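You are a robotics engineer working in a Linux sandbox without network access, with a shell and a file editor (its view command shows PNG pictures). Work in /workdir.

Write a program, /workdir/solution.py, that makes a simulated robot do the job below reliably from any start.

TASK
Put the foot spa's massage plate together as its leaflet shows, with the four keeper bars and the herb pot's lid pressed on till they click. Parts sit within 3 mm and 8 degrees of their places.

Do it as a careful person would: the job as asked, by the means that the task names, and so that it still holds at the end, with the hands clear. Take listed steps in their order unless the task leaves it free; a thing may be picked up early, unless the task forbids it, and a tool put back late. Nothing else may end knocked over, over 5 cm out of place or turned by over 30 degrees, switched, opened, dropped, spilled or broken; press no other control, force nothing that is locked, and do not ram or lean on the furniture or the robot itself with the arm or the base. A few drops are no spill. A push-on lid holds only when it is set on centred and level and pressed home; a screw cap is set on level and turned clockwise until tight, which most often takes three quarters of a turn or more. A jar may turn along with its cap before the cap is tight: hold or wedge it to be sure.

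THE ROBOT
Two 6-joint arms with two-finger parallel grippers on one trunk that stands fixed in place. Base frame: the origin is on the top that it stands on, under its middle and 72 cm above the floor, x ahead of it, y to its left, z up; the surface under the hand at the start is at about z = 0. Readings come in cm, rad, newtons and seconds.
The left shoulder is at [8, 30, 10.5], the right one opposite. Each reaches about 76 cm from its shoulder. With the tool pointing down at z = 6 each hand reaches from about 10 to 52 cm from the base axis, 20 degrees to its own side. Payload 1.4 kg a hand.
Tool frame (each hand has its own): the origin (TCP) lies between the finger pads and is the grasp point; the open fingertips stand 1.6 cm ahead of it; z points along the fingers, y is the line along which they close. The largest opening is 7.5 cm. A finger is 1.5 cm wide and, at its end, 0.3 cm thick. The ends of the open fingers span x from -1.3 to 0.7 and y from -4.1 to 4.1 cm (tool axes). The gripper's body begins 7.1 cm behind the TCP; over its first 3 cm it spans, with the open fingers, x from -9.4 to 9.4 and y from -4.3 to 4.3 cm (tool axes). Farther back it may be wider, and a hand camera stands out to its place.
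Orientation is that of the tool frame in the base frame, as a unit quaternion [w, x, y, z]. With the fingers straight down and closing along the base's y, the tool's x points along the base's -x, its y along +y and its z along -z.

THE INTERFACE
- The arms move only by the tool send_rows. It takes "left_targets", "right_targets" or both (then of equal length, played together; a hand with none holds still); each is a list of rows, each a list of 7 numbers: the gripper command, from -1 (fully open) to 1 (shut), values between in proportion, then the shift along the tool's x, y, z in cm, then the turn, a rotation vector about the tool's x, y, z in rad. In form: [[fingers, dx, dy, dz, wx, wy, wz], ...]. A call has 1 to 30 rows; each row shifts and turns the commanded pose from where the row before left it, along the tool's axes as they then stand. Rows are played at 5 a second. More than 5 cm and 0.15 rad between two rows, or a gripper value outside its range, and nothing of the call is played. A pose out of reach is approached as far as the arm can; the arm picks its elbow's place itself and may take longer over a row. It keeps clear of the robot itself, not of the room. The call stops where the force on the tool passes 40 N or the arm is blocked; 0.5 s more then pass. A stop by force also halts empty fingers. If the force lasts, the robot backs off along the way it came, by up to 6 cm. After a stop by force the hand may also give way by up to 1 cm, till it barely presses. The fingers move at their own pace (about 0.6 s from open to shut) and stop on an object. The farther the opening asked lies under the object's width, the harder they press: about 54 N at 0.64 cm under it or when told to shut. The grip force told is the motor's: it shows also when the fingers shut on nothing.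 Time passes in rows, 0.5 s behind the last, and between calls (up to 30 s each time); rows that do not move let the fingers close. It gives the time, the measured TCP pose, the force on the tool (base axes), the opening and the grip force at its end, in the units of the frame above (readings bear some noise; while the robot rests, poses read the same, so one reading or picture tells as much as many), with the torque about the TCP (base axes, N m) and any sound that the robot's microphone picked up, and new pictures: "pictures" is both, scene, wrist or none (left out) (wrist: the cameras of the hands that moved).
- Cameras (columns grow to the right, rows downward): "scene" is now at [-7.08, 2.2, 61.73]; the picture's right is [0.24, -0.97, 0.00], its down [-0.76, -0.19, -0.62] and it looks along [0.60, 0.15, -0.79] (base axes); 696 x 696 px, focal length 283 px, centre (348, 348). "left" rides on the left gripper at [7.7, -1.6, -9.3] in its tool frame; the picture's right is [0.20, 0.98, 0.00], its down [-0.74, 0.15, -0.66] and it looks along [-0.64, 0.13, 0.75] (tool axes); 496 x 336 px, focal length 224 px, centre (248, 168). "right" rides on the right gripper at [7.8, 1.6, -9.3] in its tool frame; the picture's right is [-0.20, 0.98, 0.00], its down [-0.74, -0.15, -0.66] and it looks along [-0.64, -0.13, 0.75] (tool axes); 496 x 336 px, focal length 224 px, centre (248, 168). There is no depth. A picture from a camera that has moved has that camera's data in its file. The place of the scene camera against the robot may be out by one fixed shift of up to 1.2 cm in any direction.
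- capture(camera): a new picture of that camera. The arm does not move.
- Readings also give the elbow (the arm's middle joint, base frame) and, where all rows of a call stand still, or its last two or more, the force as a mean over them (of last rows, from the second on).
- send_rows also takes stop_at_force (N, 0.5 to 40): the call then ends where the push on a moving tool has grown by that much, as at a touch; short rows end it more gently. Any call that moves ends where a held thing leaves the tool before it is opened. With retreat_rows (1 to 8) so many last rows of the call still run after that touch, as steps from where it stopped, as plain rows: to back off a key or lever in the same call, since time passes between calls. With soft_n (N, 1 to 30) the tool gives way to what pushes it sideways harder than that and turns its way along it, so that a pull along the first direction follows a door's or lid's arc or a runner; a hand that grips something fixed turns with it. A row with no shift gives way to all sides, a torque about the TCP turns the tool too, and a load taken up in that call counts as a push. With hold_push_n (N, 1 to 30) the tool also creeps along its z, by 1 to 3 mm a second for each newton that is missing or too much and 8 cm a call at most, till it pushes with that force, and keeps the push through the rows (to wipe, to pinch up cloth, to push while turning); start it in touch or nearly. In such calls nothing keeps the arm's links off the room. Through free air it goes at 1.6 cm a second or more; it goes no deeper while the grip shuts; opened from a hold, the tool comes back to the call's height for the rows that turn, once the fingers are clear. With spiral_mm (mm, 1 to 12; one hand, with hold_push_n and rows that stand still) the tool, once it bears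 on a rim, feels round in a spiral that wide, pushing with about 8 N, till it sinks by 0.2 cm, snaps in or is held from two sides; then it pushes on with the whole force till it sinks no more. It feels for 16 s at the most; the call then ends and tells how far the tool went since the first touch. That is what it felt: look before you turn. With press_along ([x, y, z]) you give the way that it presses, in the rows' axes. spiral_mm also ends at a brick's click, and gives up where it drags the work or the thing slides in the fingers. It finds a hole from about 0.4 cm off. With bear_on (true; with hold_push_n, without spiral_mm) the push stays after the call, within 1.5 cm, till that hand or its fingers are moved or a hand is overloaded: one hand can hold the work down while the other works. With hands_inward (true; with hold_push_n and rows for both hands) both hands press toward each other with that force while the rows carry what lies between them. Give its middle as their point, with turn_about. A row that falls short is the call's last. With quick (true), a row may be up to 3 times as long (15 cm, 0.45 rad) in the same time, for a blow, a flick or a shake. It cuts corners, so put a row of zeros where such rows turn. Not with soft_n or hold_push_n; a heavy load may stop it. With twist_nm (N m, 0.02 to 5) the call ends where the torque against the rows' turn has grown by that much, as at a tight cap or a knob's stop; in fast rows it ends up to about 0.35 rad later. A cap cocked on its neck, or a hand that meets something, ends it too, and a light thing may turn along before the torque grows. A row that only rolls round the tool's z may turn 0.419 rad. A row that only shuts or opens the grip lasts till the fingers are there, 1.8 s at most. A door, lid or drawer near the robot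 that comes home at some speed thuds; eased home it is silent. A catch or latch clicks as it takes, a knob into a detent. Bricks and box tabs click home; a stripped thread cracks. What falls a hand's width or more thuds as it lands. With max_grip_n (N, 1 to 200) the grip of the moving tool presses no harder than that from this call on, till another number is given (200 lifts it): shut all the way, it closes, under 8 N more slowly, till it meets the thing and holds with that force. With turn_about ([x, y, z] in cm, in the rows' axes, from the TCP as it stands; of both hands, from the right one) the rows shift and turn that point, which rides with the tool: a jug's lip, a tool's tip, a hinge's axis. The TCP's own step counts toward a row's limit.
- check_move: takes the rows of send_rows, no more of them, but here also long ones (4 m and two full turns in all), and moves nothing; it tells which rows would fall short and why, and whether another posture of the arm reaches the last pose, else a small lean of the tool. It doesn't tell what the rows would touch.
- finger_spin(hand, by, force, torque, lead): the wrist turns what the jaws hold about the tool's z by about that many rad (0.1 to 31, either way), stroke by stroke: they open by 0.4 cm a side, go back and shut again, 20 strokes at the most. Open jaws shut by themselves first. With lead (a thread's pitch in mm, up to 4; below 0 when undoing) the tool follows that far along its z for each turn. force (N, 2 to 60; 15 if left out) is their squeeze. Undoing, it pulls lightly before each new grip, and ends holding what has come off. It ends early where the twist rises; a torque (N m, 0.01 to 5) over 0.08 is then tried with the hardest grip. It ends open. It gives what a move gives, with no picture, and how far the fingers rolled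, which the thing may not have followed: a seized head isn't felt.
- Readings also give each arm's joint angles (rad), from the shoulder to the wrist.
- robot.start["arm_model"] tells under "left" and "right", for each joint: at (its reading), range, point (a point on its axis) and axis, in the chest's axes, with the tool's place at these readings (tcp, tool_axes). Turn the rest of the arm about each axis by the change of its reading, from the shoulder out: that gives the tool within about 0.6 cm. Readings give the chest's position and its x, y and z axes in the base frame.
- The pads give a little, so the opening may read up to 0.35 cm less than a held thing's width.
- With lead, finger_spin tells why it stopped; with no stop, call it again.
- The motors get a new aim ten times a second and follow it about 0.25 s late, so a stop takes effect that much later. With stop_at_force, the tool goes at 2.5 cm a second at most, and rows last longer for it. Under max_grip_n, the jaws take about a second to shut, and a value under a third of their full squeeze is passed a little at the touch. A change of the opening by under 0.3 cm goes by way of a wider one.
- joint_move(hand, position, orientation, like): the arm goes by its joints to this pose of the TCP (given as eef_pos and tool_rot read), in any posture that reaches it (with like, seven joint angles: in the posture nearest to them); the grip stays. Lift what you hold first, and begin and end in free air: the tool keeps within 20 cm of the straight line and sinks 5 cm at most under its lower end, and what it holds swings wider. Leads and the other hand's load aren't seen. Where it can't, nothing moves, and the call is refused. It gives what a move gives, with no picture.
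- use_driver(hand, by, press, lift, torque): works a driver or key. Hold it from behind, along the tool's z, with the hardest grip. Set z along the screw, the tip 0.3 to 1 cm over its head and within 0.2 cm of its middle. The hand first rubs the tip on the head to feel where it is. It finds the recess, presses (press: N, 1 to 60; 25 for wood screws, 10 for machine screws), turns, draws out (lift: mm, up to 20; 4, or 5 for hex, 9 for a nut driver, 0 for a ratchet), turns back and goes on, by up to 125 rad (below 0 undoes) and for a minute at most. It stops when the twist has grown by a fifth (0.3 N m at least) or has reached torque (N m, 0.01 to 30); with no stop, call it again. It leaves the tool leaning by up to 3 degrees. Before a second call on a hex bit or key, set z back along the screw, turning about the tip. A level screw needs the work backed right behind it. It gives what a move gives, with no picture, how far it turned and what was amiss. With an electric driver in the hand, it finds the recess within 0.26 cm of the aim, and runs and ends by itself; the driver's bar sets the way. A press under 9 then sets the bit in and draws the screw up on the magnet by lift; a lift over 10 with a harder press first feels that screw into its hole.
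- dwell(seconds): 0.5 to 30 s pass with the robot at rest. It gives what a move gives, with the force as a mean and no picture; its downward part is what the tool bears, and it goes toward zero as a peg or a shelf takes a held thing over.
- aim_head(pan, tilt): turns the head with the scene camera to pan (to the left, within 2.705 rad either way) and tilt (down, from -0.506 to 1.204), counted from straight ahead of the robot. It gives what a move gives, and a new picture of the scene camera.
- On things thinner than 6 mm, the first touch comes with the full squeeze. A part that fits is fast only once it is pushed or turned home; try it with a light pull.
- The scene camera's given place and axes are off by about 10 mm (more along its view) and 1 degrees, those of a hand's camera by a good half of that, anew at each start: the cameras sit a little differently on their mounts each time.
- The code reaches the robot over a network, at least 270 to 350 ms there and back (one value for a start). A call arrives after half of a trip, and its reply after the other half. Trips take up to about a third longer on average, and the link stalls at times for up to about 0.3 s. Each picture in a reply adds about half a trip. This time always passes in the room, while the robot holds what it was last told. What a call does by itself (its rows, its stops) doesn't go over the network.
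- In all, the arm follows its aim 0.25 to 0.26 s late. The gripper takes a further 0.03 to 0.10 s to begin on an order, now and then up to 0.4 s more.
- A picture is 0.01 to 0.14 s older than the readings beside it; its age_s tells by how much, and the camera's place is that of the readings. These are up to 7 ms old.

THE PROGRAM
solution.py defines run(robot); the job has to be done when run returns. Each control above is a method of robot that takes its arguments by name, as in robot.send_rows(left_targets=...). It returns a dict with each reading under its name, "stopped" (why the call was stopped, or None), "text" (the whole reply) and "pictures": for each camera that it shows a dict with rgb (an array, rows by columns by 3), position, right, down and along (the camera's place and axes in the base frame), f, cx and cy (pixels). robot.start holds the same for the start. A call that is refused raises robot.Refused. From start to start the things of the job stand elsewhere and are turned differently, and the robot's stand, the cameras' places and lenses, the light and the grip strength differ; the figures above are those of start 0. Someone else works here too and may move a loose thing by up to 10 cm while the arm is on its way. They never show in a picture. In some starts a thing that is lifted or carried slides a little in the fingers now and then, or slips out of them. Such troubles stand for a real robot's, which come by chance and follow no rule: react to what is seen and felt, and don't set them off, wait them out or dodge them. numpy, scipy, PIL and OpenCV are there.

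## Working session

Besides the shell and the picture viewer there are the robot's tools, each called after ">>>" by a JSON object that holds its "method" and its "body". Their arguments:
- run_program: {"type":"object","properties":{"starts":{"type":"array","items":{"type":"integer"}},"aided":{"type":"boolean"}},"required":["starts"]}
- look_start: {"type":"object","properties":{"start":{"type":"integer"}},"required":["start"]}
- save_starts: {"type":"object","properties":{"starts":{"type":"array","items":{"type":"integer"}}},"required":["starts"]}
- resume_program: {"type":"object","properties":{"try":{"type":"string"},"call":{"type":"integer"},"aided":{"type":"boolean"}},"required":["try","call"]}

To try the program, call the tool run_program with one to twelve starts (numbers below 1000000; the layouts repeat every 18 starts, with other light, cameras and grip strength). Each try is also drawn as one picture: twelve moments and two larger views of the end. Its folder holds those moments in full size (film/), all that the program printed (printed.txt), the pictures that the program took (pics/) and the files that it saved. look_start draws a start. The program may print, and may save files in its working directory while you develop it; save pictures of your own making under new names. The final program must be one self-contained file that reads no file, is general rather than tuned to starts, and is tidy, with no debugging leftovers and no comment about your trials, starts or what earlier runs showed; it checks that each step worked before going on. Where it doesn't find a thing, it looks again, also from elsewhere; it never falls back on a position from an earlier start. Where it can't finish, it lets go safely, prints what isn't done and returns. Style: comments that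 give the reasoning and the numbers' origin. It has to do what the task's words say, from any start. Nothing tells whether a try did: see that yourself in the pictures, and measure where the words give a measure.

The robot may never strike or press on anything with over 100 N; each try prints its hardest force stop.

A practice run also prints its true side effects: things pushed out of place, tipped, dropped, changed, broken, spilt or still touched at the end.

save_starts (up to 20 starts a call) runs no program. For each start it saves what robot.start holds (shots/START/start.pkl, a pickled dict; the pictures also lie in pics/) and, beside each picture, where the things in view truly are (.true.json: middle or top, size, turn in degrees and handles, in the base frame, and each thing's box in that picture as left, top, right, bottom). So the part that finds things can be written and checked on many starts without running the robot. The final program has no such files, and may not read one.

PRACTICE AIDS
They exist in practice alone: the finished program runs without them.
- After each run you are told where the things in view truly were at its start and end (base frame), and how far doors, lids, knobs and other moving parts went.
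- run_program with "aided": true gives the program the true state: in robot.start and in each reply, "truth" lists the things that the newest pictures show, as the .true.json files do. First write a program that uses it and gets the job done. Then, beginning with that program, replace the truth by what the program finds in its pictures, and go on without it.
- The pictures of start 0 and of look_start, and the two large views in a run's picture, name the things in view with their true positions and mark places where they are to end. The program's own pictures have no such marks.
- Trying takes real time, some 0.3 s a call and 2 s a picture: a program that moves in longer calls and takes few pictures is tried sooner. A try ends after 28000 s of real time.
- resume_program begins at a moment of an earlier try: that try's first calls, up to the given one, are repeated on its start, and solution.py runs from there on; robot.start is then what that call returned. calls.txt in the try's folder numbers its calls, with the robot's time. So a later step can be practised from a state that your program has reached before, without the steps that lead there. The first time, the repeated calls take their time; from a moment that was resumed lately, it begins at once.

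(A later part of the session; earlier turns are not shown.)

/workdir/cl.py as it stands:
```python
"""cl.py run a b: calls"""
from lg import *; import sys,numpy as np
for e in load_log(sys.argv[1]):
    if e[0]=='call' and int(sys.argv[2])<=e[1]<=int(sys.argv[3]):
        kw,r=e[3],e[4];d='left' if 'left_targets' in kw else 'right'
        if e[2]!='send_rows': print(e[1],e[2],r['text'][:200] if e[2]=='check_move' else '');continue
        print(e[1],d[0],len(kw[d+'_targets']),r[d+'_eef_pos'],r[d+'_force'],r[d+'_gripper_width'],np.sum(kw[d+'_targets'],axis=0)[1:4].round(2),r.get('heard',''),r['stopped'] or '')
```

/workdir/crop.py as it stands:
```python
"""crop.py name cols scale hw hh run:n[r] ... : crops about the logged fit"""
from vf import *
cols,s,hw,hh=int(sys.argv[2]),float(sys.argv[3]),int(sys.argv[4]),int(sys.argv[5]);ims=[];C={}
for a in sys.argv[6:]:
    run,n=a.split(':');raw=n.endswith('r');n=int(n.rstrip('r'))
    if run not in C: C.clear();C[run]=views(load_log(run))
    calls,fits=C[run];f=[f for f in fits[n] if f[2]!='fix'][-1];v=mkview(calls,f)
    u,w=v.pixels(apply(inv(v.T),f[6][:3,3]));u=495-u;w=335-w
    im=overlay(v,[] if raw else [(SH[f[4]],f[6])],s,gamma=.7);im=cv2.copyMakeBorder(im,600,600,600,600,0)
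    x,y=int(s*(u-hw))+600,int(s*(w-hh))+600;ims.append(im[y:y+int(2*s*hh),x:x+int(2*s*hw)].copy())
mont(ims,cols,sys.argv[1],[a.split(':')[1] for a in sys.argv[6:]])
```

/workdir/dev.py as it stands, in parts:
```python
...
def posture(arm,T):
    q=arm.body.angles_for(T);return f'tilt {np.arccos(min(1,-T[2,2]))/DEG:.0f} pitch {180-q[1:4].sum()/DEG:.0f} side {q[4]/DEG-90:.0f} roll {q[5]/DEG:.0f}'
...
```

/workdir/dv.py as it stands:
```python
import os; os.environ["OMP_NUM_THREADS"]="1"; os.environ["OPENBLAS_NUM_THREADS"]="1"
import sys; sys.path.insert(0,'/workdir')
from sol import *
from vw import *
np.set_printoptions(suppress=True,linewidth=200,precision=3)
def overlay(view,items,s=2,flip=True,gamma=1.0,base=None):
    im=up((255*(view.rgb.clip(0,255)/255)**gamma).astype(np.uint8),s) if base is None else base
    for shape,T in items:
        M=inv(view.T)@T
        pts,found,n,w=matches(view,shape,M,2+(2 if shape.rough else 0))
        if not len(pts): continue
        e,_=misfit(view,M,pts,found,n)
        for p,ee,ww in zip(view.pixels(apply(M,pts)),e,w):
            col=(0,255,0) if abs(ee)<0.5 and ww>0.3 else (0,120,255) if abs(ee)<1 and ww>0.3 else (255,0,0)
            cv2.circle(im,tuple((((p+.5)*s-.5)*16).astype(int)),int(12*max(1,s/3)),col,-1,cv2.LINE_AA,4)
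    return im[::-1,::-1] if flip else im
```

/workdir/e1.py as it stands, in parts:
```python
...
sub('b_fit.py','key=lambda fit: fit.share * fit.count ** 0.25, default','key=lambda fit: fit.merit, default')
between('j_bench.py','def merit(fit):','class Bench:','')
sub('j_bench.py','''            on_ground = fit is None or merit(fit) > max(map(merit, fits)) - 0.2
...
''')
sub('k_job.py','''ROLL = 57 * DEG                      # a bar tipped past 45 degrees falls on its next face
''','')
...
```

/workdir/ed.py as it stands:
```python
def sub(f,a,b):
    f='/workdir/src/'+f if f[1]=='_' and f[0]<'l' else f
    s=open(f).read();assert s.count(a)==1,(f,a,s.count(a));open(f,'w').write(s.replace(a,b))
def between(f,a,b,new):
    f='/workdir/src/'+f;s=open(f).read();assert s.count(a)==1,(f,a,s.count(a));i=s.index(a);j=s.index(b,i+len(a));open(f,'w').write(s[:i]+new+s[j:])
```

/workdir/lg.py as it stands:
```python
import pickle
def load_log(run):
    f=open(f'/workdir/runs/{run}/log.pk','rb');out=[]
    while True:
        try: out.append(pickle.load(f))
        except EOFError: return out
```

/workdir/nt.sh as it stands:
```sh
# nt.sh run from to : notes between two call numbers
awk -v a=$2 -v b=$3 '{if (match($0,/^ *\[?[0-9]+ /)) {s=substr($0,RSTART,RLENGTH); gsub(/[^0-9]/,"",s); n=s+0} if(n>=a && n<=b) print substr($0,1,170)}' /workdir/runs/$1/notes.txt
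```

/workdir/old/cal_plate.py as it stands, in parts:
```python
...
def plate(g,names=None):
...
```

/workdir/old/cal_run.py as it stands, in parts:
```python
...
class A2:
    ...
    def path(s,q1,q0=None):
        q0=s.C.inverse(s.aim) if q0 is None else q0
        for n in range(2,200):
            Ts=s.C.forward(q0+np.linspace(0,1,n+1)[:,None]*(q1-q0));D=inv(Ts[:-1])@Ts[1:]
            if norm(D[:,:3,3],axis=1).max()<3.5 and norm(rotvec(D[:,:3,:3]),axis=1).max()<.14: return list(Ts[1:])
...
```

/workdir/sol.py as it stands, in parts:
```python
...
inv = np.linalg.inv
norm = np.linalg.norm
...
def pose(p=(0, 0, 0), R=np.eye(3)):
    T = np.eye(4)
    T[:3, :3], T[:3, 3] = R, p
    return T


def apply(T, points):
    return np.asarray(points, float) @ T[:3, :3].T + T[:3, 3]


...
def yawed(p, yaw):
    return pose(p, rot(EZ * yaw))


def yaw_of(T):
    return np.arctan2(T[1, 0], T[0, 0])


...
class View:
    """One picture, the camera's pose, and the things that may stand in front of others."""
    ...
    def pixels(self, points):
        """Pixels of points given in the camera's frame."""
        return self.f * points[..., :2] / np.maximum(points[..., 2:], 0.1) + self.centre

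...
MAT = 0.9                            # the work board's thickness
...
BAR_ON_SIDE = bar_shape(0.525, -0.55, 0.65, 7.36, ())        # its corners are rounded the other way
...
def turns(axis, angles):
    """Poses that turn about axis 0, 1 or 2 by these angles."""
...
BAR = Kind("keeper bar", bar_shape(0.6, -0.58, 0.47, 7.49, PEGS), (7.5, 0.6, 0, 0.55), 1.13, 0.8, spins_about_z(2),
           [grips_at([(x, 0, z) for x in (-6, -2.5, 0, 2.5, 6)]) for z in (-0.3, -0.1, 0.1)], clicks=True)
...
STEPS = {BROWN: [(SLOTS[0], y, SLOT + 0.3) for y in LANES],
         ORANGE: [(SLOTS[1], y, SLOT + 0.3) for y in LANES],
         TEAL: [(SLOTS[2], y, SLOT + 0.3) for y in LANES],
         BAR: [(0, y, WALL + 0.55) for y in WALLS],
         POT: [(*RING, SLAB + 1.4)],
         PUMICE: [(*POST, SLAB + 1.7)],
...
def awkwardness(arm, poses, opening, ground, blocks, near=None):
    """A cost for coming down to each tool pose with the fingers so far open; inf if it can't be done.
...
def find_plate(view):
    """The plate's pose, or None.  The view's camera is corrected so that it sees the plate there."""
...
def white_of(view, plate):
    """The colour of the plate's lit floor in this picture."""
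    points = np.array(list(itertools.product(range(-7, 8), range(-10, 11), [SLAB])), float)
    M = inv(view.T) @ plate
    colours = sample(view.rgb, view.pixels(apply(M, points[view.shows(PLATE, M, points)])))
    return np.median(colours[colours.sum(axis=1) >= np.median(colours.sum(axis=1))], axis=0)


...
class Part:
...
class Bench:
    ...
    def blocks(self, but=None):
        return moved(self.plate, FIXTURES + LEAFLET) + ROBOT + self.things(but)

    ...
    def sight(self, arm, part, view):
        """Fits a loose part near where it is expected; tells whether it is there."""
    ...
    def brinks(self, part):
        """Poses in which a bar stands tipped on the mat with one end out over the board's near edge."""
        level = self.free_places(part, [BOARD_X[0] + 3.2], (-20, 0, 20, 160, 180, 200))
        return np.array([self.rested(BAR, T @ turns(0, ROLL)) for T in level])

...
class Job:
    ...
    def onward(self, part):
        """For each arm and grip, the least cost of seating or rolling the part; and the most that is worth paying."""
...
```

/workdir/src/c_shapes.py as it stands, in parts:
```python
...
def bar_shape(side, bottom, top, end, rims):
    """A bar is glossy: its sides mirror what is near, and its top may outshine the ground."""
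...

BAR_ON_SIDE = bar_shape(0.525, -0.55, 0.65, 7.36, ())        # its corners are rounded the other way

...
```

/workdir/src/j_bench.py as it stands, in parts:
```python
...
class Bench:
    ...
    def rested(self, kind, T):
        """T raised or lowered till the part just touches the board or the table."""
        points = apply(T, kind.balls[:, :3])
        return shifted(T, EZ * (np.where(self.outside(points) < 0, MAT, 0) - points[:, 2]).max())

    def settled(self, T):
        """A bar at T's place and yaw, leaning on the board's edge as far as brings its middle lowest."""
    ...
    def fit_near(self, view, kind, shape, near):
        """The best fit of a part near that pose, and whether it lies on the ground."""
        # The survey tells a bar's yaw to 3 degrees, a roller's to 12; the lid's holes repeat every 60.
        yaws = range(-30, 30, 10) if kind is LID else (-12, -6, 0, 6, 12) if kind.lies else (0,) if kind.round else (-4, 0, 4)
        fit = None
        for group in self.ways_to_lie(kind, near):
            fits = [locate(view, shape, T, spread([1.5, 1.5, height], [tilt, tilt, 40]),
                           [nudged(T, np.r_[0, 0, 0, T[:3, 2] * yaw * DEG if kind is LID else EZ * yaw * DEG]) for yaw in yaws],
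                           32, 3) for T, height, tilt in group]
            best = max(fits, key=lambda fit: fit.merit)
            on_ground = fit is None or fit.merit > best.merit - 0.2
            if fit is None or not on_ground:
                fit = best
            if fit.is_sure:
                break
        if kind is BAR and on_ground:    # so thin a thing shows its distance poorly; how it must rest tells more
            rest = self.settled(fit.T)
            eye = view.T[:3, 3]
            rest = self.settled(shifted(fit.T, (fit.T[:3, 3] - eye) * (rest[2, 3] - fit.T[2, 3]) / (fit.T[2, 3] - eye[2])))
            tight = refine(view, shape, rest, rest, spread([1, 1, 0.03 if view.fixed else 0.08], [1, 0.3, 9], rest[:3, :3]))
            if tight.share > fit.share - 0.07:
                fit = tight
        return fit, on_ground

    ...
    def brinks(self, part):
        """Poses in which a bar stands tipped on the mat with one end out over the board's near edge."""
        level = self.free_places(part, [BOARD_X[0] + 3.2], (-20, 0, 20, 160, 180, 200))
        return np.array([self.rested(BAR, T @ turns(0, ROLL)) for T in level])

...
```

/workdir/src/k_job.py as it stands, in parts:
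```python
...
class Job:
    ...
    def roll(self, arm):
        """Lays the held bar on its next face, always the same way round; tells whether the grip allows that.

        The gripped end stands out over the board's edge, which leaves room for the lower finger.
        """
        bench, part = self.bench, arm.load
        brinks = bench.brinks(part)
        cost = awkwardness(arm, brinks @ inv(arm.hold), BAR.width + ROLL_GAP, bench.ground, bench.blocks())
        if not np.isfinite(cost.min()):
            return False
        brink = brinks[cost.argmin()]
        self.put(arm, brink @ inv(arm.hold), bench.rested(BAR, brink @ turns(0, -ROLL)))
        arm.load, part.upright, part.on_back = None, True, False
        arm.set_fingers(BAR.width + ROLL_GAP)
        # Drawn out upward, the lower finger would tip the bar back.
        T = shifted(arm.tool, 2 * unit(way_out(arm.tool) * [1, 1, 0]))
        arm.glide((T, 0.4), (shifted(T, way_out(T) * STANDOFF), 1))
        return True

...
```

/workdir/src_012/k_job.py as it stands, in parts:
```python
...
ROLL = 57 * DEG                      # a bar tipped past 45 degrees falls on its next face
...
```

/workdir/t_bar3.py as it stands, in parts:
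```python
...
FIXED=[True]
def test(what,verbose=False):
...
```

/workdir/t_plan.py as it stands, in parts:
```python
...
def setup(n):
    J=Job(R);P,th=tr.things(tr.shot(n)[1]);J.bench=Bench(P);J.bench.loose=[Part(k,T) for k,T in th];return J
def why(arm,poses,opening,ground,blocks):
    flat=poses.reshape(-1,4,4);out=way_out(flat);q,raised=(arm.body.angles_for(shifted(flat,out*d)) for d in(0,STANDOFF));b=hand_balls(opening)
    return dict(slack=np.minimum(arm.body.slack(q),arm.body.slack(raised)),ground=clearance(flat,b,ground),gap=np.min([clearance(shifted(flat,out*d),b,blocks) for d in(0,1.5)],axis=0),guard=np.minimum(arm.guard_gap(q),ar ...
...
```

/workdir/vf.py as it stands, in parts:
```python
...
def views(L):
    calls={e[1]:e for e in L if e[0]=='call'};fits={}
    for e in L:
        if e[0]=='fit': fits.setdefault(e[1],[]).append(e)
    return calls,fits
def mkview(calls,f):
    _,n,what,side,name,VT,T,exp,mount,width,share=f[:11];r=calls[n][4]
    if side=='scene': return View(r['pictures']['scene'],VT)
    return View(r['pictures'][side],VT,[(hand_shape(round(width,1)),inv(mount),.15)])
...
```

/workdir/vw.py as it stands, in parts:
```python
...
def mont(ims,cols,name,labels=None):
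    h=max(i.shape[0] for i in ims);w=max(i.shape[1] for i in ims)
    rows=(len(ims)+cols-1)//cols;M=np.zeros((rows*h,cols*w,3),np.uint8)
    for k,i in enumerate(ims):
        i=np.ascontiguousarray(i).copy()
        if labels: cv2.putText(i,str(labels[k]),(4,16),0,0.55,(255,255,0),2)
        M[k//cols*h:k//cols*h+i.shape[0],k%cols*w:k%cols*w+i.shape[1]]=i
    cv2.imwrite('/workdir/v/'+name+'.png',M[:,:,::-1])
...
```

```bash
cd /workdir && bash nt.sh 013_start0 300 430 | grep -v "fix" | cut -c1-140 | uniq -f2 | head -60; echo; bash nt.sh 013_start14 205 330 | cut -c1-150 | grep -v "spot | missing\|fix" | head -70
```

```text
  304 spot | missing pumice disc
  315 spot pumice[66.1 38.9 1.7] | missing
   318 sight pumice disc 0.40/81 NO
318 t808 >> trouble: the pumice disc is not where it was seen
318 t808 RECOVER
  323 spot lid[24.2 33.4 1.7] | missing pumice disc
323 t820 SEARCH
  326 spot | missing pumice disc
361 t911 >> trouble: no pumice disc was found
361 t911 RECOVER
  366 spot lid[24.2 33.4 1.7] | missing pumice disc
366 t923 SEARCH
  369 spot | missing pumice disc
  376 spot pumice[69.6 -48.7 1.7] | missing
   379 sight pumice disc 0.30/92 NO
379 t951 >> trouble: the pumice disc is not where it was seen
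379 t951 RECOVER
  383 spot lid[24.2 33.4 1.7] | missing pumice disc
383 t961 SEARCH
  386 spot | missing pumice disc
  413 spot pumice[66.1 38.9 1.7] | missing
    [415 t1041.6] stopped: stopped in row 19 (left hand): the arm was blocked; the commanded pose is now the measured one
415 t1042 >> trouble: stopped in row 19 (left hand): the arm was blocked; the commanded pose is now the measured one
415 t1042 RECOVER
  420 spot lid[24.2 33.4 1.7] | missing pumice disc
   424 sight pumice disc 0.90/93 (-3.1 -1.5 0.2 | 0.5 0.3 0.0)[65.8 38.8 1.7]
424 t1067 >> trouble: no hand can get a grip on the pumice disc
424 t1067 RECOVER
  429 spot lid[24.2 33.4 1.7] | missing pumice disc
429 t1081 SEARCH

   208 hand 0.98/50 (-0.4 0.2 -0.2 | 0.0 -0.4 -0.0)
   settled in 4 (0.2 -0.6 0.0 | -0.0 -0.1 -0.2)
   213 hand 1.00/50 (0.1 0.0 -0.2 | -0.4 0.0 0.2)
  213 lower [44.5 -4.1 4.5] tilt 14 pitch 9 side 9 roll 37 (-0.0 0.0 12.5 | 0.2 0.0 -0.2)
    [214 t534.8] heard: snap
   lowered in 1 (0.1 0.6 -0.1 | 0.3 -0.2 -0.2) [1.8, 1.2, 3.3] True
   221 sight keeper bar 0.98/63 (-6.2 14.4 12.1 | 3.3 -11.3 0.1)[17.6 22.3 1.8] NOT UPRIGHT
222 t556 TAKE keeper bar left [17.6 22.3 1.8] tilt 12 pitch 4 side -12 roll 16 gap 1.2 at 6.0
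   settled in 2 (0.1 0.4 0.2 | -0.1 0.0 -0.1)
   sunk in 0 (-1.4 0.4 -0.8 | -0.1 0.0 0.2)
226 t569 >> trouble: the fingers missed the keeper bar
226 t569 RECOVER
  230 spot pot[24.6 -6.9 2.3] lid[7.7 -9.1 0.8] bar[18.2 20.9 0.5] pumice[15.2 -13.7 1.7] | missing
   233 sight keeper bar 0.98/88 (-5.5 9.1 11.2 | 5.1 -3.8 0.4)[17.7 21.8 1.7] NOT UPRIGHT
234 t593 TAKE keeper bar left [17.7 21.8 1.7] tilt 12 pitch -7 side -9 roll 23 gap 1.2 at 0.0
   settled in 2 (-0.0 -1.3 -0.7 | 0.1 -0.1 -0.1)
   sunk in 0 (-0.9 0.3 -0.4 | 0.0 -0.0 0.3)
238 t606 >> trouble: the fingers missed the keeper bar
238 t606 RECOVER
  242 spot pot[24.6 -7.2 2.3] lid[7.7 -9.1 0.8] bar[18.5 20.6 0.5] pumice[15.2 -13.7 1.7] | missing
   245 sight keeper bar 0.97/63 (-7.4 15.5 11.1 | 2.5 -4.4 0.1)[17.7 22.2 1.7] NOT UPRIGHT
   248 sight keeper bar 0.84/88 (1.4 -9.0 -10.4 | -2.7 4.4 -0.3)[17.9 21.3 0.6] NOT UPRIGHT
   251 sight keeper bar 0.87/56 (2.9 -2.7 -0.6 | 0.1 0.1 0.1)[18.2 21.0 0.6] NOT UPRIGHT
   254 sight keeper bar 0.98/88 (-2.4 7.6 11.9 | 7.2 -9.6 0.2)[17.9 21.8 1.7] NOT UPRIGHT
   257 sight keeper bar 0.98/66 (2.5 -7.8 -11.9 | -7.1 9.5 -0.6)[18.2 21.0 0.6] NOT UPRIGHT
258 t656 >> trouble: no hand can get a grip on the keeper bar
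258 t656 RECOVER
  262 spot pot[24.6 -6.9 2.3] lid[7.7 -9.1 0.8] pumice[15.2 -13.7 1.7] | missing keeper bar
262 t668 SEARCH
301 t800 >> trouble: no keeper bar was found
301 t800 RECOVER
  305 spot pot[24.6 -7.2 2.3] lid[7.7 -9.1 0.8] bar[18.5 20.6 0.5] pumice[15.2 -13.7 1.7] | missing
   308 sight keeper bar 0.98/62 (-7.1 16.0 11.5 | 2.3 -4.7 -0.0)[17.8 22.2 1.7] NOT UPRIGHT
   311 sight keeper bar 0.94/88 (2.1 -12.2 -12.1 | -1.6 4.9 -0.2)[18.0 21.0 0.5] NOT UPRIGHT
312 t831 TAKE keeper bar left [18.0 21.0 0.5] tilt 15 pitch -11 side -9 roll 34 gap 1.2 at -5.8
   settled in 3 (1.0 -0.3 -0.1 | -0.0 -0.0 0.4)
   sunk in 0 (-0.4 1.0 -1.2 | 0.0 -0.1 0.1)
   width 1.04
318 t847 ROLL
318 t847 SET_DOWN
   settled in 1 (-0.5 2.6 -0.4 | 0.3 -0.3 -0.3)
   329 sight keeper bar 0.95/88 (1.5 1.0 -0.4 | -0.4 0.1 0.9)[25.7 0.8 1.4] NOT UPRIGHT
330 t886 TAKE keeper bar right [25.7 0.8 1.4] tilt 7 pitch -6 side -4 roll 56 gap 1.2 at -5.9
   settled in 2 (-1.0 0.3 -0.2 | 0.1 0.0 0.1)
   sunk in 0 (0.5 0.6 0.5 | 0.3 -0.1 -0.1)
   width 1.02
```

```bash
cd /workdir && cat vf.py | head -50; cat t_bar5.py; python3 crop.py a 3 1.6 155 110 013_start14:221 013_start14:233 013_start14:245 013_start14:248 013_start14:251 013_start14:257
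```

```text
"""overlay of logged fits: vf.py run name cols scale n[:what] ..."""
from dv import *; from lg import *; import tr
SH={k.name:k.shape for k in tr.KINDS.values()};SH['plate']=PLATE
def views(L):
    calls={e[1]:e for e in L if e[0]=='call'};fits={}
    for e in L:
        if e[0]=='fit': fits.setdefault(e[1],[]).append(e)
    return calls,fits
def mkview(calls,f):
    _,n,what,side,name,VT,T,exp,mount,width,share=f[:11];r=calls[n][4]
    if side=='scene': return View(r['pictures']['scene'],VT)
    return View(r['pictures'][side],VT,[(hand_shape(round(width,1)),inv(mount),.15)])
if __name__=='__main__':
    calls,fits=views(load_log(sys.argv[1]));ims=[];s=float(sys.argv[4])
    for a in sys.argv[5:]:
        n=int(a.rstrip('r'));fs=[f for f in fits.get(n,[]) if f[2]!='fix'] or fits.get(n)
        if not fs: p=list(calls[n][4]['pictures'].values())[0]['rgb'];ims.append(up(p[::-1,::-1],s));continue
        f=fs[-1];v=mkview(calls,f);ims.append(overlay(v,[] if a.endswith('r') else [(SH[f[4]],f[6])],s,gamma=.8,flip=f[3]!='scene'))
    mont(ims,int(sys.argv[3]),sys.argv[2],sys.argv[5:])
from t_bar3 import *
ims=[];lab=[]
for run,f,calls,tb,P,fixed in D:
    if f[2]=='sight' and f'{run}:{f[1]}' in sys.argv:
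        v=mkview(calls,f);v.fixed=fixed;a=A();a.tool=f[5]@inv(f[8]);a.residual=np.zeros(6);a.white=WH[run,f[3]];p=Part(BAR,f[7]);B=Bench(P);fs=[];o=B.fit_near
        def fn(v,k,sh,T): r=o(v,k,sh,T);fs.append((sh,r[0]));return r
        B.fit_near=fn;ok=B.sight(a,p,v);print(run,f[1],ok,[(round(r.share,2),r.count,r.T[:3,3].round(1),round(B.ground_share(v,a.white,BAR,r.T),2)) for s,r in fs],min((t for t,_ in tb),key=lambda t:norm(t-p.T[:3,3])),f[7][:3,3])
        s,r=max(fs,key=lambda x:merit(x[1]));ims.append(overlay(v,[(s,r.T)],1.35,gamma=.7));lab.append(f'{run}:{f[1]}')
mont(ims,2,'a',lab)
```

View /workdir/v/a.png

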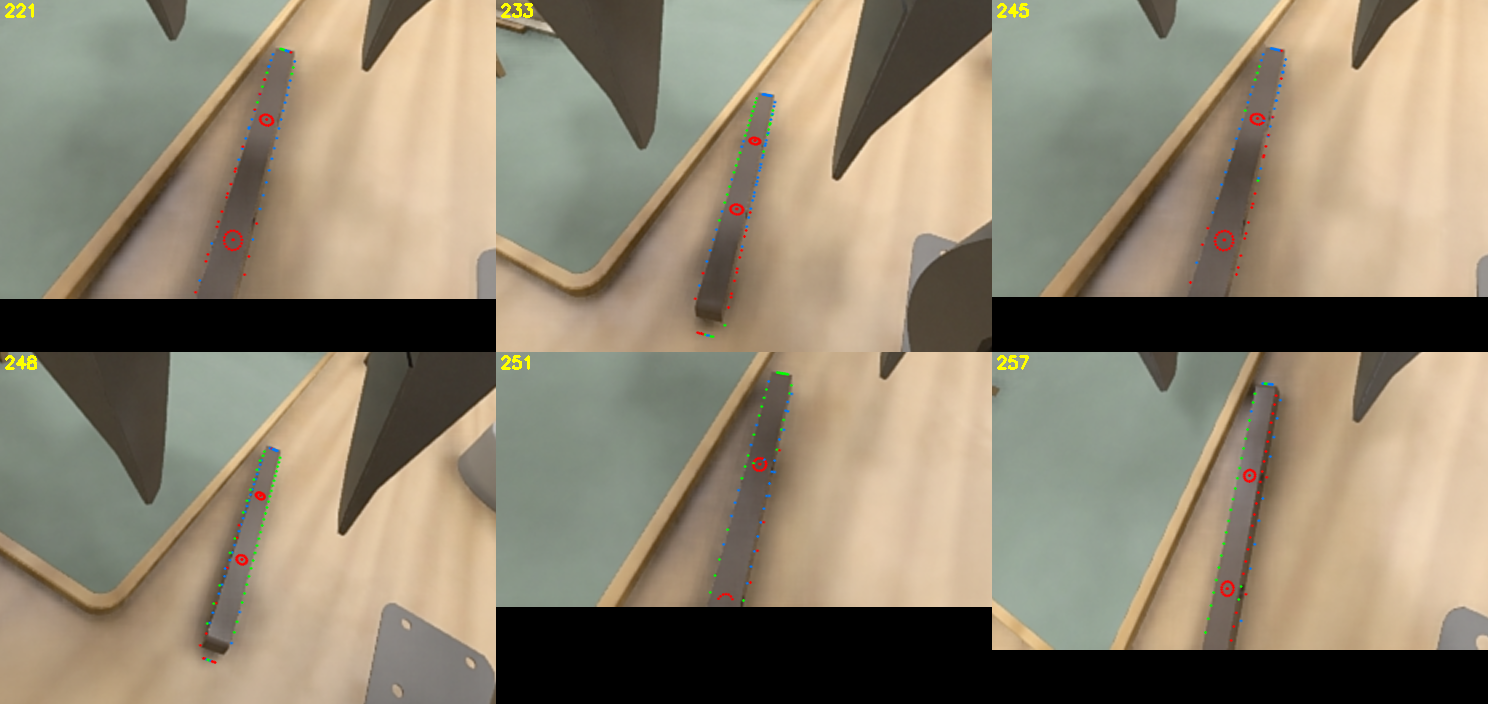

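```bash
cd /workdir && cat > rp.py <<'EOF'
"""replay of logged sights: items(run,ns) -> (n, view, arm-like, bench, expected pose, kind)"""
from vf import *
import sol
class A: pass
def items(run,ns=None,what='sight'):
    L=load_log(run);calls,fits=views(L);sc=next(e for e in L if e[0]=='call' and e[2]=='aim_head');v=View(sc[4]['pictures']['scene']);P=find_plate(v);WH={}
    for n in sorted(fits):
        for f in fits[n]:
            if f[2]=='fix' and f[10]>.8 and f[3] not in WH:
                w=mkview(calls,f);w.T=P@inv(f[6])@w.T;WH[f[3]]=white_of(w,P)
            if f[2]==what and (ns is None or n in ns):
                v=mkview(calls,f);fx=[g for g in fits[n] if g[2]=='fix'];v.fixed=bool(fx) and fx[0][10]>.65 and norm(fx[0][5]-f[5])>1e-9
                a=A();a.tool=f[5]@inv(f[8]);a.residual=np.zeros(6);a.white=WH.get(f[3]);a.mount=f[8]
                yield n,v,a,Bench(P),f,next(k for k in STEPS if k.name==f[4])
def truth_shift(run,P):
    L=load_log(run);t=[t for t in L[0][1]['truth'] if t['name']=='massage plate'][0]['centre'];return P[:3,3]-[t[0],t[1],MAT]
EOF
cat > t_b6.py <<'EOF'
from rp import *
o=sol.refine
for n,v,a,B,f,k in items('013_start14',[221,233,245,248,251,254,257,308,311]):
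    near=yawed((18.2,20.9,.55),yaw_of(f[6]));out=[]
    def rf(view,shape,T,e,*x,**kw):
        r=o(view,shape,T,e,*x,**kw);out.append((shape is BAR_ON_SIDE,T is e,r));return r
    sol.refine=rf;p=Part(BAR,near);ok=B.sight(a,p,v);sol.refine=o
    print(n,v.fixed,p.T[:3,3].round(1),'tight',[(int(s),round(r.share,2),r.count,round(r.T[2,3],1)) for s,t,r in out if t][:3],'free',[(int(s),round(r.share,2),r.count,round(r.T[2,3],1)) for s,t,r in sorted([x for x in out if not x[1]],key=lambda x:-x[2].merit)[:3]])
print(B.plate[:3,3],truth_shift('013_start14',B.plate))
EOF
python3 t_b6.py
```

```text
221 True [17.6 22.4  1.7] tight [(0, np.float64(0.53), 108, np.float64(0.6)), (1, np.float64(0.86), 68, np.float64(0.6))] free [(1, np.float64(0.98), 62, np.float64(1.7)), (1, np.float64(0.98), 62, np.float64(1.7)), (1, np.float64(0.98), 62, np.float64(1.9))]
233 True [17.7 21.8  1.7] tight [(0, np.float64(0.62), 128, np.float64(0.6)), (1, np.float64(0.83), 88, np.float64(0.5))] free [(1, np.float64(0.98), 88, np.float64(1.7)), (1, np.float64(0.97), 88, np.float64(1.7)), (1, np.float64(0.99), 74, np.float64(1.7))]
245 True [17.7 22.4  1.8] tight [(0, np.float64(0.52), 107, np.float64(0.6)), (1, np.float64(0.87), 67, np.float64(0.6))] free [(1, np.float64(0.98), 61, np.float64(1.8)), (1, np.float64(0.96), 62, np.float64(1.7)), (1, np.float64(0.97), 60, np.float64(1.1))]
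248 False [17.9 21.   0.5] tight [(0, np.float64(0.64), 128, np.float64(0.5)), (1, np.float64(0.9), 88, np.float64(0.5))] free [(1, np.float64(0.95), 88, np.float64(0.9)), (1, np.float64(0.91), 88, np.float64(1.4)), (1, np.float64(0.89), 88, np.float64(1.2))]
251 True [17.8 22.1  1.7] tight [(0, np.float64(0.58), 83, np.float64(0.6)), (1, np.float64(0.72), 51, np.float64(0.6))] free [(1, np.float64(0.99), 50, np.float64(1.7)), (1, np.float64(0.98), 50, np.float64(1.6)), (1, np.float64(0.98), 50, np.float64(1.8))]
254 True [17.9 21.8  1.7] tight [(0, np.float64(0.59), 128, np.float64(0.6)), (1, np.float64(0.83), 88, np.float64(0.5))] free [(1, np.float64(0.98), 88, np.float64(1.7)), (1, np.float64(0.98), 88, np.float64(1.7)), (1, np.float64(0.98), 88, np.float64(1.7))]
257 True [18.2 21.   0.6] tight [(0, np.float64(0.48), 106, np.float64(0.5)), (1, np.float64(0.98), 66, np.float64(0.6))] free [(1, np.float64(1.0), 65, np.float64(0.9)), (1, np.float64(0.99), 66, np.float64(0.7)), (1, np.float64(0.98), 64, np.float64(1.1))]
308 True [17.7 22.3  1.7] tight [(0, np.float64(0.52), 107, np.float64(0.6)), (1, np.float64(0.88), 66, np.float64(0.6))] free [(1, np.float64(0.98), 62, np.float64(1.7)), (1, np.float64(0.96), 62, np.float64(1.7)), (1, np.float64(0.96), 61, np.float64(1.8))]
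311 False [18.  21.   0.4] tight [(0, np.float64(0.56), 128, np.float64(0.5)), (1, np.float64(0.81), 88, np.float64(0.5))] free [(1, np.float64(0.96), 88, np.float64(0.4)), (1, np.float64(0.94), 88, np.float64(1.0)), (1, np.float64(0.9), 88, np.float64(1.0))]Traceback (most recent call last):
  File "/workdir/t_b6.py", line 9, in <module>
    print(B.plate[:3,3],truth_shift('013_start14',B.plate))
                        ~~~~~~~~~~~^^^^^^^^^^^^^^^^^^^^^^^
  File "/workdir/rp.py", line 16, in truth_shift
    L=load_log(run);t=[t for t in L[0][1]['truth'] if t['name']=='massage plate'][0]['centre'];return P[:3,3]-[t[0],t[1],MAT]
                      ~~~~~~~~~~~~~~~~~~~~~~~~~~~~~~~~~~~~~~~~~~~~~~~~~~~~~~~~~~~^^^
IndexError: list index out of range
```

```bash
cd /workdir && cat t_bar3.py | cut -c1-260
```

```text
from vf import *
import sol
D=[d for d in pickle.load(open('fitset.pkl','rb')) if d[1][4]=='keeper bar']
class A: pass
WH={(d[0],d[1][3]):white_of(mkview(d[2],d[1]),d[4]) for d in pickle.load(open('fitset.pkl','rb')) if d[5] and d[1][2]=='check'}
def shape(top,low,end,crease=0):
    s=Shape()
    for k in(-1,1):
        s.line((-7.1,.6*k,.47),(7.1,.6*k,.47),count=top)
        if low: s.fold((-7,.6*k,-.58),(7,.6*k,-.58),-EZ,k*EY,0,low)
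        for z,face in((-.58,-EZ),(.47,EZ)): s.fold((7.49*k,-.28,z),(7.49*k,.28,z),face,k*EX,1,end)
    s.solids=BAR.shape.solids;s.spots=BAR.shape.spots;return s
FIXED=[True]
def test(what,verbose=False):
    E=[];sh=[]
    for run,f,calls,tb,P,fixed in D:
        if f[2]!=what or not tb: continue
        _,n,_,side,name,VT,T,exp,mount,width,share=f[:11];v=mkview(calls,f);a=A();a.tool=VT@inv(mount)
        t,tilt=min(tb,key=lambda t:norm(t[0]-T[:3,3]))
        if norm(t-T[:3,3])>1.5 or fixed!=FIXED[0] or (run,side) not in WH: continue
        if what=='hand':
            a.hold=inv(a.tool)@exp;a.load=Part(BAR,None);ok=Bench.find_in_hand(a,v,a.hold);N=a.tool@a.hold
        else:
            v.fixed=fixed;a.residual=np.zeros(6);a.white=WH[run,side];p=Part(BAR,exp);ok=Bench(P).sight(a,p,v);N=p.T
        e=np.r_[10*(N[:3,3]-t)@N[:3,:3],np.arccos(abs(N[2,2]))/DEG-abs((tilt+45)%90-45)];E.append(e)
        if verbose and (not ok or abs(e[:3]).max()>1.6 or abs(e[3])>4 or what=='sight' and p.upright!=(tilt<45)): print('  ',run,n,ok,e.round(1),tilt,what=='sight' and p.upright)
    E=np.array(E);print(what,len(E),'rms',np.sqrt((E**2).mean(0)).round(2),'max',abs(E).max(0).round(1),'mean',E.mean(0).round(2))
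if __name__=='__main__':
  for v in((28,0,9),(28,10,9),(28,28,9),(40,0,12)):
    BAR.shape=shape(*v);print(v);test('hand')
```

```bash
cd /workdir && bash nt.sh 013_start14 326 434 | cut -c1-130 | grep -v "spot | missing\|fix\|settled\|sunk" | head -50; ls runs/013_start14/film | head -3
```

```text
   329 sight keeper bar 0.95/88 (1.5 1.0 -0.4 | -0.4 0.1 0.9)[25.7 0.8 1.4] NOT UPRIGHT
330 t886 TAKE keeper bar right [25.7 0.8 1.4] tilt 7 pitch -6 side -4 roll 56 gap 1.2 at -5.9
   width 1.02
335 t902 ROLL
335 t902 SET_DOWN
   345 sight keeper bar 0.98/88 (-3.3 -0.7 -0.2 | -0.1 -0.0 -0.2)[29.4 -23.4 1.4] NOT UPRIGHT
346 t930 TAKE keeper bar right [29.4 -23.4 1.4] tilt 7 pitch -4 side 8 roll -71 gap 1.2 at -5.9
   width 1.05
350 t943 ROLL
350 t943 SET_DOWN
   360 sight keeper bar 0.93/88 (-1.4 0.4 -0.1 | -0.1 -0.0 0.5)[29.6 -23.3 1.4] NOT UPRIGHT
361 t968 TAKE keeper bar right [29.6 -23.3 1.4] tilt 7 pitch -4 side 8 roll -72 gap 1.2 at -5.9
   width 1.04
365 t981 ROLL
365 t981 SET_DOWN
   375 sight keeper bar 0.92/88 (-2.2 -1.1 -0.2 | -0.1 0.1 0.3)[29.5 -23.5 1.4] NOT UPRIGHT
376 t1005 TAKE keeper bar right [29.5 -23.5 1.4] tilt 7 pitch -4 side 8 roll -72 gap 1.2 at -5.9
   width 1.05
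381 t1020 ROLL
381 t1020 SET_DOWN
   391 sight keeper bar 0.92/88 (-1.9 -0.2 -0.2 | -0.1 0.0 -0.1)[29.6 -23.4 1.4] NOT UPRIGHT
392 t1044 TAKE keeper bar right [29.6 -23.4 1.4] tilt 7 pitch -4 side 8 roll -71 gap 1.2 at -5.9
   width 1.1
396 t1058 ROLL
396 t1058 SET_DOWN
   406 sight keeper bar 0.96/88 (-1.8 1.1 -0.2 | -0.1 0.0 0.1)[29.6 -23.3 1.4] NOT UPRIGHT
407 t1078 TAKE keeper bar right [29.6 -23.3 1.4] tilt 7 pitch -4 side 8 roll -71 gap 1.2 at -5.9
   width 1.06
411 t1091 ROLL
411 t1091 SET_DOWN
   421 sight keeper bar 0.94/88 (-1.0 0.7 0.0 | -0.0 -0.1 -0.5)[29.7 -23.3 1.5] NOT UPRIGHT
422 t1116 TAKE keeper bar right [29.7 -23.3 1.5] tilt 7 pitch -4 side 8 roll -71 gap 1.2 at -5.9
   width 1.06
426 t1129 ROLL
426 t1129 SET_DOWN
434 t1154 >> not done: 1 x keeper bar, 1 x herb pot, 1 x pumice disc, 1 x herb pot lid
cpu 209.93900915999998 t 1154.5
00_0s.png
01_35s.png
02_86s.png
```

```bash
cd /workdir && cat > t_roll.py <<'EOF'
from t_plan import *
J=setup(14);B=J.bench
for s in B.seats[:9]: s.filled=True
B.loose=[p for p in B.loose if p.kind in(POT,LID,PUMICE)]
p=Part(BAR,yawed((29.6,-23.3,1.45),20*DEG));p.upright=False;B.loose.append(p)
br=B.brinks(p);print(len(br))
on,lim=J.onward(p)
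for arm in J.arms:
    c=on[arm].reshape(3,5,15);print(arm.side,[(i,j,k,round(c[i,j,k],1)) for i,j,k in np.argwhere(np.isfinite(c))][:12])
    for spin in(0,1):
      for pitch in(-7,0,7):
        g=BAR.spins[spin]@pose((-6,0,-.3),DOWN@rot(EY*pitch*DEG))@pose(-np.array(TIPS));T=br@g
        c=awkwardness(arm,T,BAR.width+ROLL_GAP,B.ground,B.blocks(p));w=why(arm,T,BAR.width+ROLL_GAP,B.ground,B.blocks(p))
        i=c.argmin() if np.isfinite(c.min()) else np.argmax(np.minimum(w['slack'],w['ground']))
        print('  ',spin,pitch,round(c[i],1),np.isfinite(c).sum(),dev.at(T[i]),dev.posture(arm,T[i]),{k:round(float(v[i]),2) for k,v in w.items()})
EOF
python3 t_roll.py | sed 's/np.int64//g; s/np.float64//g'
```

```text
58
left [((0), (0), (3), (31.5)), ((0), (0), (4), (24.9)), ((0), (0), (5), (20.4)), ((0), (0), (6), (20.7)), ((0), (0), (7), (17.0)), ((0), (0), (8), (17.7)), ((0), (4), (3), (22.7)), ((0), (4), (4), (21.3)), ((0), (4), (5), (20.7)), ((0), (4), (6), (19.1)), ((0), (4), (7), (14.8)), ((0), (4), (8), (14.6))]
   0 -7 20.7 1 [18.5 22.1 2.4] tilt 57 pitch -44 side -42 roll -60 {'slack': 0.05, 'ground': 0.26, 'gap': 3.0, 'guard': 3.0, 'tilt': 57.28}
   0 0 17.0 2 [18.7 26.0 2.4] tilt 57 pitch -43 side -42 roll -54 {'slack': 0.09, 'ground': 0.29, 'gap': 0.98, 'guard': 1.44, 'tilt': 57.0}
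   0 7 17.7 1 [18.9 25.9 2.4] tilt 57 pitch -46 side -39 roll -54 {'slack': 0.05, 'ground': 0.25, 'gap': 2.49, 'guard': 2.79, 'tilt': 57.28}
   1 -7 8.7 12 [18.5 -1.9 2.4] tilt 57 pitch 53 side 26 roll -67 {'slack': 0.26, 'ground': 0.26, 'gap': 3.0, 'guard': 3.0, 'tilt': 57.28}
   1 0 7.6 15 [18.7 -1.9 2.4] tilt 57 pitch 48 side 35 roll -63 {'slack': 0.36, 'ground': 0.29, 'gap': 3.0, 'guard': 3.0, 'tilt': 57.0}
   1 7 8.3 9 [18.9 -1.9 2.4] tilt 57 pitch 42 side 43 roll -57 {'slack': 0.46, 'ground': 0.14, 'gap': 3.0, 'guard': 3.0, 'tilt': 57.28}
right [((0), (0), (3), (13.7)), ((0), (0), (4), (11.6)), ((0), (0), (5), (9.8)), ((0), (0), (6), (8.5)), ((0), (0), (7), (7.7)), ((0), (0), (8), (7.3)), ((1), (0), (3), (12.7)), ((1), (0), (4), (10.9)), ((1), (0), (5), (9.5)), ((1), (0), (6), (8.4)), ((1), (0), (7), (7.6)), ((1), (0), (8), (7.2))]
   0 -7 8.5 14 [18.5 19.9 2.4] tilt 57 pitch 56 side -12 roll 78 {'slack': 0.7, 'ground': 0.26, 'gap': 3.0, 'guard': 3.0, 'tilt': 57.28}
   0 0 7.7 18 [18.7 19.9 2.4] tilt 57 pitch 54 side -21 roll 75 {'slack': 0.74, 'ground': 0.29, 'gap': 3.0, 'guard': 3.0, 'tilt': 57.0}
   0 7 7.3 10 [18.9 13.9 2.4] tilt 57 pitch 56 side -12 roll 87 {'slack': 0.54, 'ground': 0.25, 'gap': 2.89, 'guard': 3.0, 'tilt': 57.28}
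   1 -7 inf 0 [18.5 -24.1 2.4] tilt 57 pitch -42 side 43 roll 58 {'slack': 0.09, 'ground': 0.26, 'gap': -0.85, 'guard': 1.46, 'tilt': 57.28}
   1 0 inf 0 [18.7 -24.0 2.4] tilt 57 pitch -45 side 40 roll 57 {'slack': 0.05, 'ground': 0.29, 'gap': -0.91, 'guard': 3.0, 'tilt': 57.0}
   1 7 inf 0 [18.9 -23.9 2.4] tilt 57 pitch -47 side 37 roll 56 {'slack': 0.01, 'ground': 0.25, 'gap': -0.93, 'guard': 3.0, 'tilt': 57.28}
```

```bash
cd /workdir && grep -E "^ +(221|233|245|248|251|254|257) fix" runs/013_start14/notes.txt; cat > t_b7.py <<'EOF'
from rp import *
o=sol.refine;ims=[]
for n,v,a,B,f,k in items('013_start14',[233]):
    near=yawed((18.2,20.9,.55),yaw_of(f[6]));out=[]
    def rf(view,shape,T,e,*x,**kw):
        r=o(view,shape,T,e,*x,**kw);out.append((shape is BAR_ON_SIDE,T is e,r));return r
    sol.refine=rf;p=Part(BAR,near);ok=B.sight(a,p,v);sol.refine=o
    t=[r for s,t,r in out if t and s][0];fr=max([r for s,t,r in out if not t],key=lambda r:r.merit)
    for r in(None,t,fr):
        im=overlay(v,[(BAR_ON_SIDE,r.T)] if r else [],4.5,gamma=.7);u,w=v.pixels(apply(inv(v.T),t.T[:3,3]));u=int((495-u)*4.5);w=int((335-w)*4.5)
        ims.append(im[w-330:w+480,u-230:u+200].copy())
        if r: print(r.T[:3,3].round(2),(Rotation.from_matrix(r.T[:3,:3]).as_euler('ZYX')/DEG).round(1),r.share)
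mont(ims,3,'a',['raw','tight','free'])
EOF
python3 t_b7.py
```

```text
   221 fix l 0.80/351 (1.1 0.2 -1.3 | -0.1 -0.1 0.0)
   233 fix l 0.81/157 (0.2 -0.7 -0.1 | -0.1 0.0 -0.1)
   245 fix l 0.78/345 (0.5 0.3 -0.4 | -0.1 -0.1 0.0)
   248 fix l 0.70/50 NO
   251 fix l 0.86/275 (0.2 -0.3 -1.1 | -0.4 0.0 -0.1)
   254 fix l 0.82/141 (-0.1 -0.7 -0.2 | -0.0 0.1 -0.1)
   257 fix l 0.86/279 (-0.3 0.2 -0.5 | -0.2 -0.2 -0.0)
[18.02 20.88  0.54] [102.1  -0.2   0.3] 0.8261871494613497
[17.66 21.78  1.67] [102.6  -4.2  -4.8] 0.9772727272727273
```

View /workdir/v/a.png

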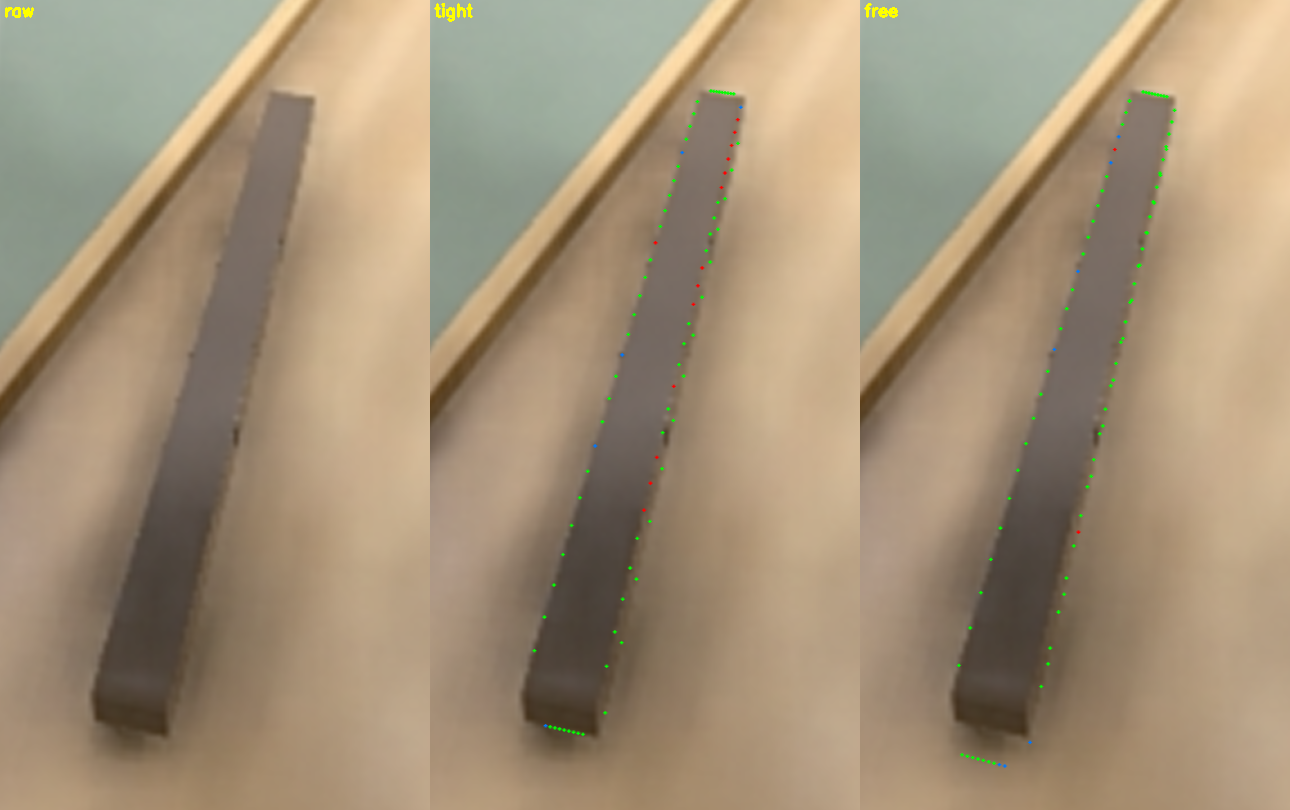

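```bash
cd /workdir && python3 - <<'EOF'
from ed import *
sub('j_bench.py','if tight.share > fit.share - 0.07:','if tight.share > min(fit.share - 0.07, 0.66):')
sub('j_bench.py','''        return np.array([self.rested(BAR, T @ turns(0, ROLL)) for T in level])''','''        return np.array([self.rested(BAR, T @ turns(0, tip)) for T in level for tip in (-ROLL, ROLL)])''')
sub('k_job.py','bench.rested(BAR, brink @ turns(0, -ROLL)))','bench.settled(brink))')
sub('k_job.py','''"""Lays the held bar on its next face, always the same way round; tells whether the grip allows that.''','''"""Lays the held bar on its next face; tells whether the grip allows that.''')
sub('c_shapes.py','bar_shape(0.525, -0.55, 0.65, 7.36, ())','bar_shape(0.54, -0.55, 0.65, 7.36, ())')
EOF
python3 build.py; sed -i '/^print(B.plate/d' t_b6.py; python3 t_b6.py | sed 's/np.float64//g' | cut -c1-110; python3 - <<'EOF'
import sys;sys.path.insert(0,'/workdir')
from t_bar3 import *
test('sight',True);FIXED[0]=False;test('sight',True)
EOF
```

```text
221 True [18.  21.   0.6] tight [(0, (0.53), 108, (0.6)), (1, (0.84), 68, (0.6))] free [(1, (0.98), 65, (1.6))
233 True [18.  20.9  0.5] tight [(0, (0.62), 128, (0.6)), (1, (0.85), 88, (0.5))] free [(1, (0.98), 88, (1.5))
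245 True [18.1 21.1  0.6] tight [(0, (0.52), 107, (0.6)), (1, (0.85), 67, (0.6))] free [(1, (0.97), 63, (1.4))
248 False [17.9 21.   0.5] tight [(0, (0.64), 128, (0.5)), (1, (0.95), 88, (0.5))] free [(1, (0.97), 88, (0.8)
251 True [18.1 21.2  0.7] tight [(0, (0.58), 83, (0.6)), (1, (0.76), 52, (0.5)), (1, (0.72), 69, (0.7))] free 
254 True [18.3 20.3  1.2] tight [(0, (0.59), 128, (0.6)), (1, (0.79), 88, (0.6)), (1, (0.43), 88, (0.7))] free
257 True [18.2 21.   0.6] tight [(0, (0.48), 106, (0.5)), (1, (0.98), 66, (0.6))] free [(1, (1.0), 65, (0.8)),
308 True [18.2 21.1  0.5] tight [(0, (0.52), 107, (0.6)), (1, (0.87), 66, (0.5))] free [(1, (0.98), 62, (1.5))
311 False [17.9 21.3  0.6] tight [(0, (0.56), 128, (0.5)), (1, (0.95), 88, (0.6))] free [(1, (0.91), 88, (1.1)
   0 189 True [-2.5 -1.5  0.4 -2. ] 24 True
   0 209 True [-3.1 -0.2 -0.4  0.3] 0 True
   5 253 True [ 1.7  0.1 -2.7  2.5] 0 True
   13 403 True [ 0.1  0.6 -0.5  6.9] 0 True
   14 371 True [ 0.3 -0.2 -0.6  0.2] 180 True
   14 431 True [ 0.4  0.1 -0.6  0.1] 180 True
   14 443 True [ 0.9  0.  -0.5  0.1] 180 True
   15 213 True [ 2.3 -0.1 -2.7  1.9] 0 True
   16 219 True [ 1.8 -0.1 -2.6  2. ] 0 True
sight 50 rms [0.93 0.49 0.8  1.37] max [3.1 1.5 2.7 6.9] mean [ 0.22 -0.15 -0.49  0.42]
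   13 252 True [-1.8  0.9  0.3  0.1] 0 True
sight 12 rms [0.93 0.67 0.48 0.38] max [1.8 1.3 1.2 1.2] mean [0.05 0.07 0.09 0.04]
```

```bash
cd /workdir && python3 vf.py 013_start0 a 3 1 315r 318 413r 424 379 376r && bash nt.sh 013_start0 296 318 | cut -c1-120 && python3 cl.py 013_start0 413 417 | cut -c1-250
```

```text
   299 fix r 0.91/125 (0.7 0.1 -0.1 | -0.0 -0.1 -0.2)
  299 spot | missing pumice disc
   304 fix l 0.00/0 NO
  304 spot | missing pumice disc
   308 fix r 0.80/32 NO
  308 spot | missing pumice disc
   312 fix l 0.84/228 (-0.3 -0.1 -0.8 | 0.1 0.2 -0.0)
  312 spot | missing pumice disc
   315 fix l 1.00/94 (-0.9 0.2 -0.5 | 0.1 0.2 -0.1)
  315 spot pumice[66.1 38.9 1.7] | missing
   318 fix l 0.00/0 NO
   318 sight pumice disc 0.40/81 NO
318 t808 >> trouble: the pumice disc is not where it was seen
318 t808 RECOVER
413 l 1 [32.65, 28.99, 18.32] [-0.6, -0.7, -1.7] 7.49 [0. 0. 0.]  
414 check_move every row is in reach
415 l 19 [67.09, 37.29, 5.1] [0.1, -0.1, -1.7] 7.49 [-21.15   4.39  21.63]  stopped in row 19 (left hand): the arm was blocked; the commanded pose is now the measured one
416 l 4 [67.53, 37.35, 6.16] [0.2, 0.2, 1.5] 7.49 [-0.  0.  0.]  
417 l 6 [67.56, 37.3, 9.11] [-2.2, 0.2, 1.1] 7.49 [-1.96 -0.17 -1.99]  
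```

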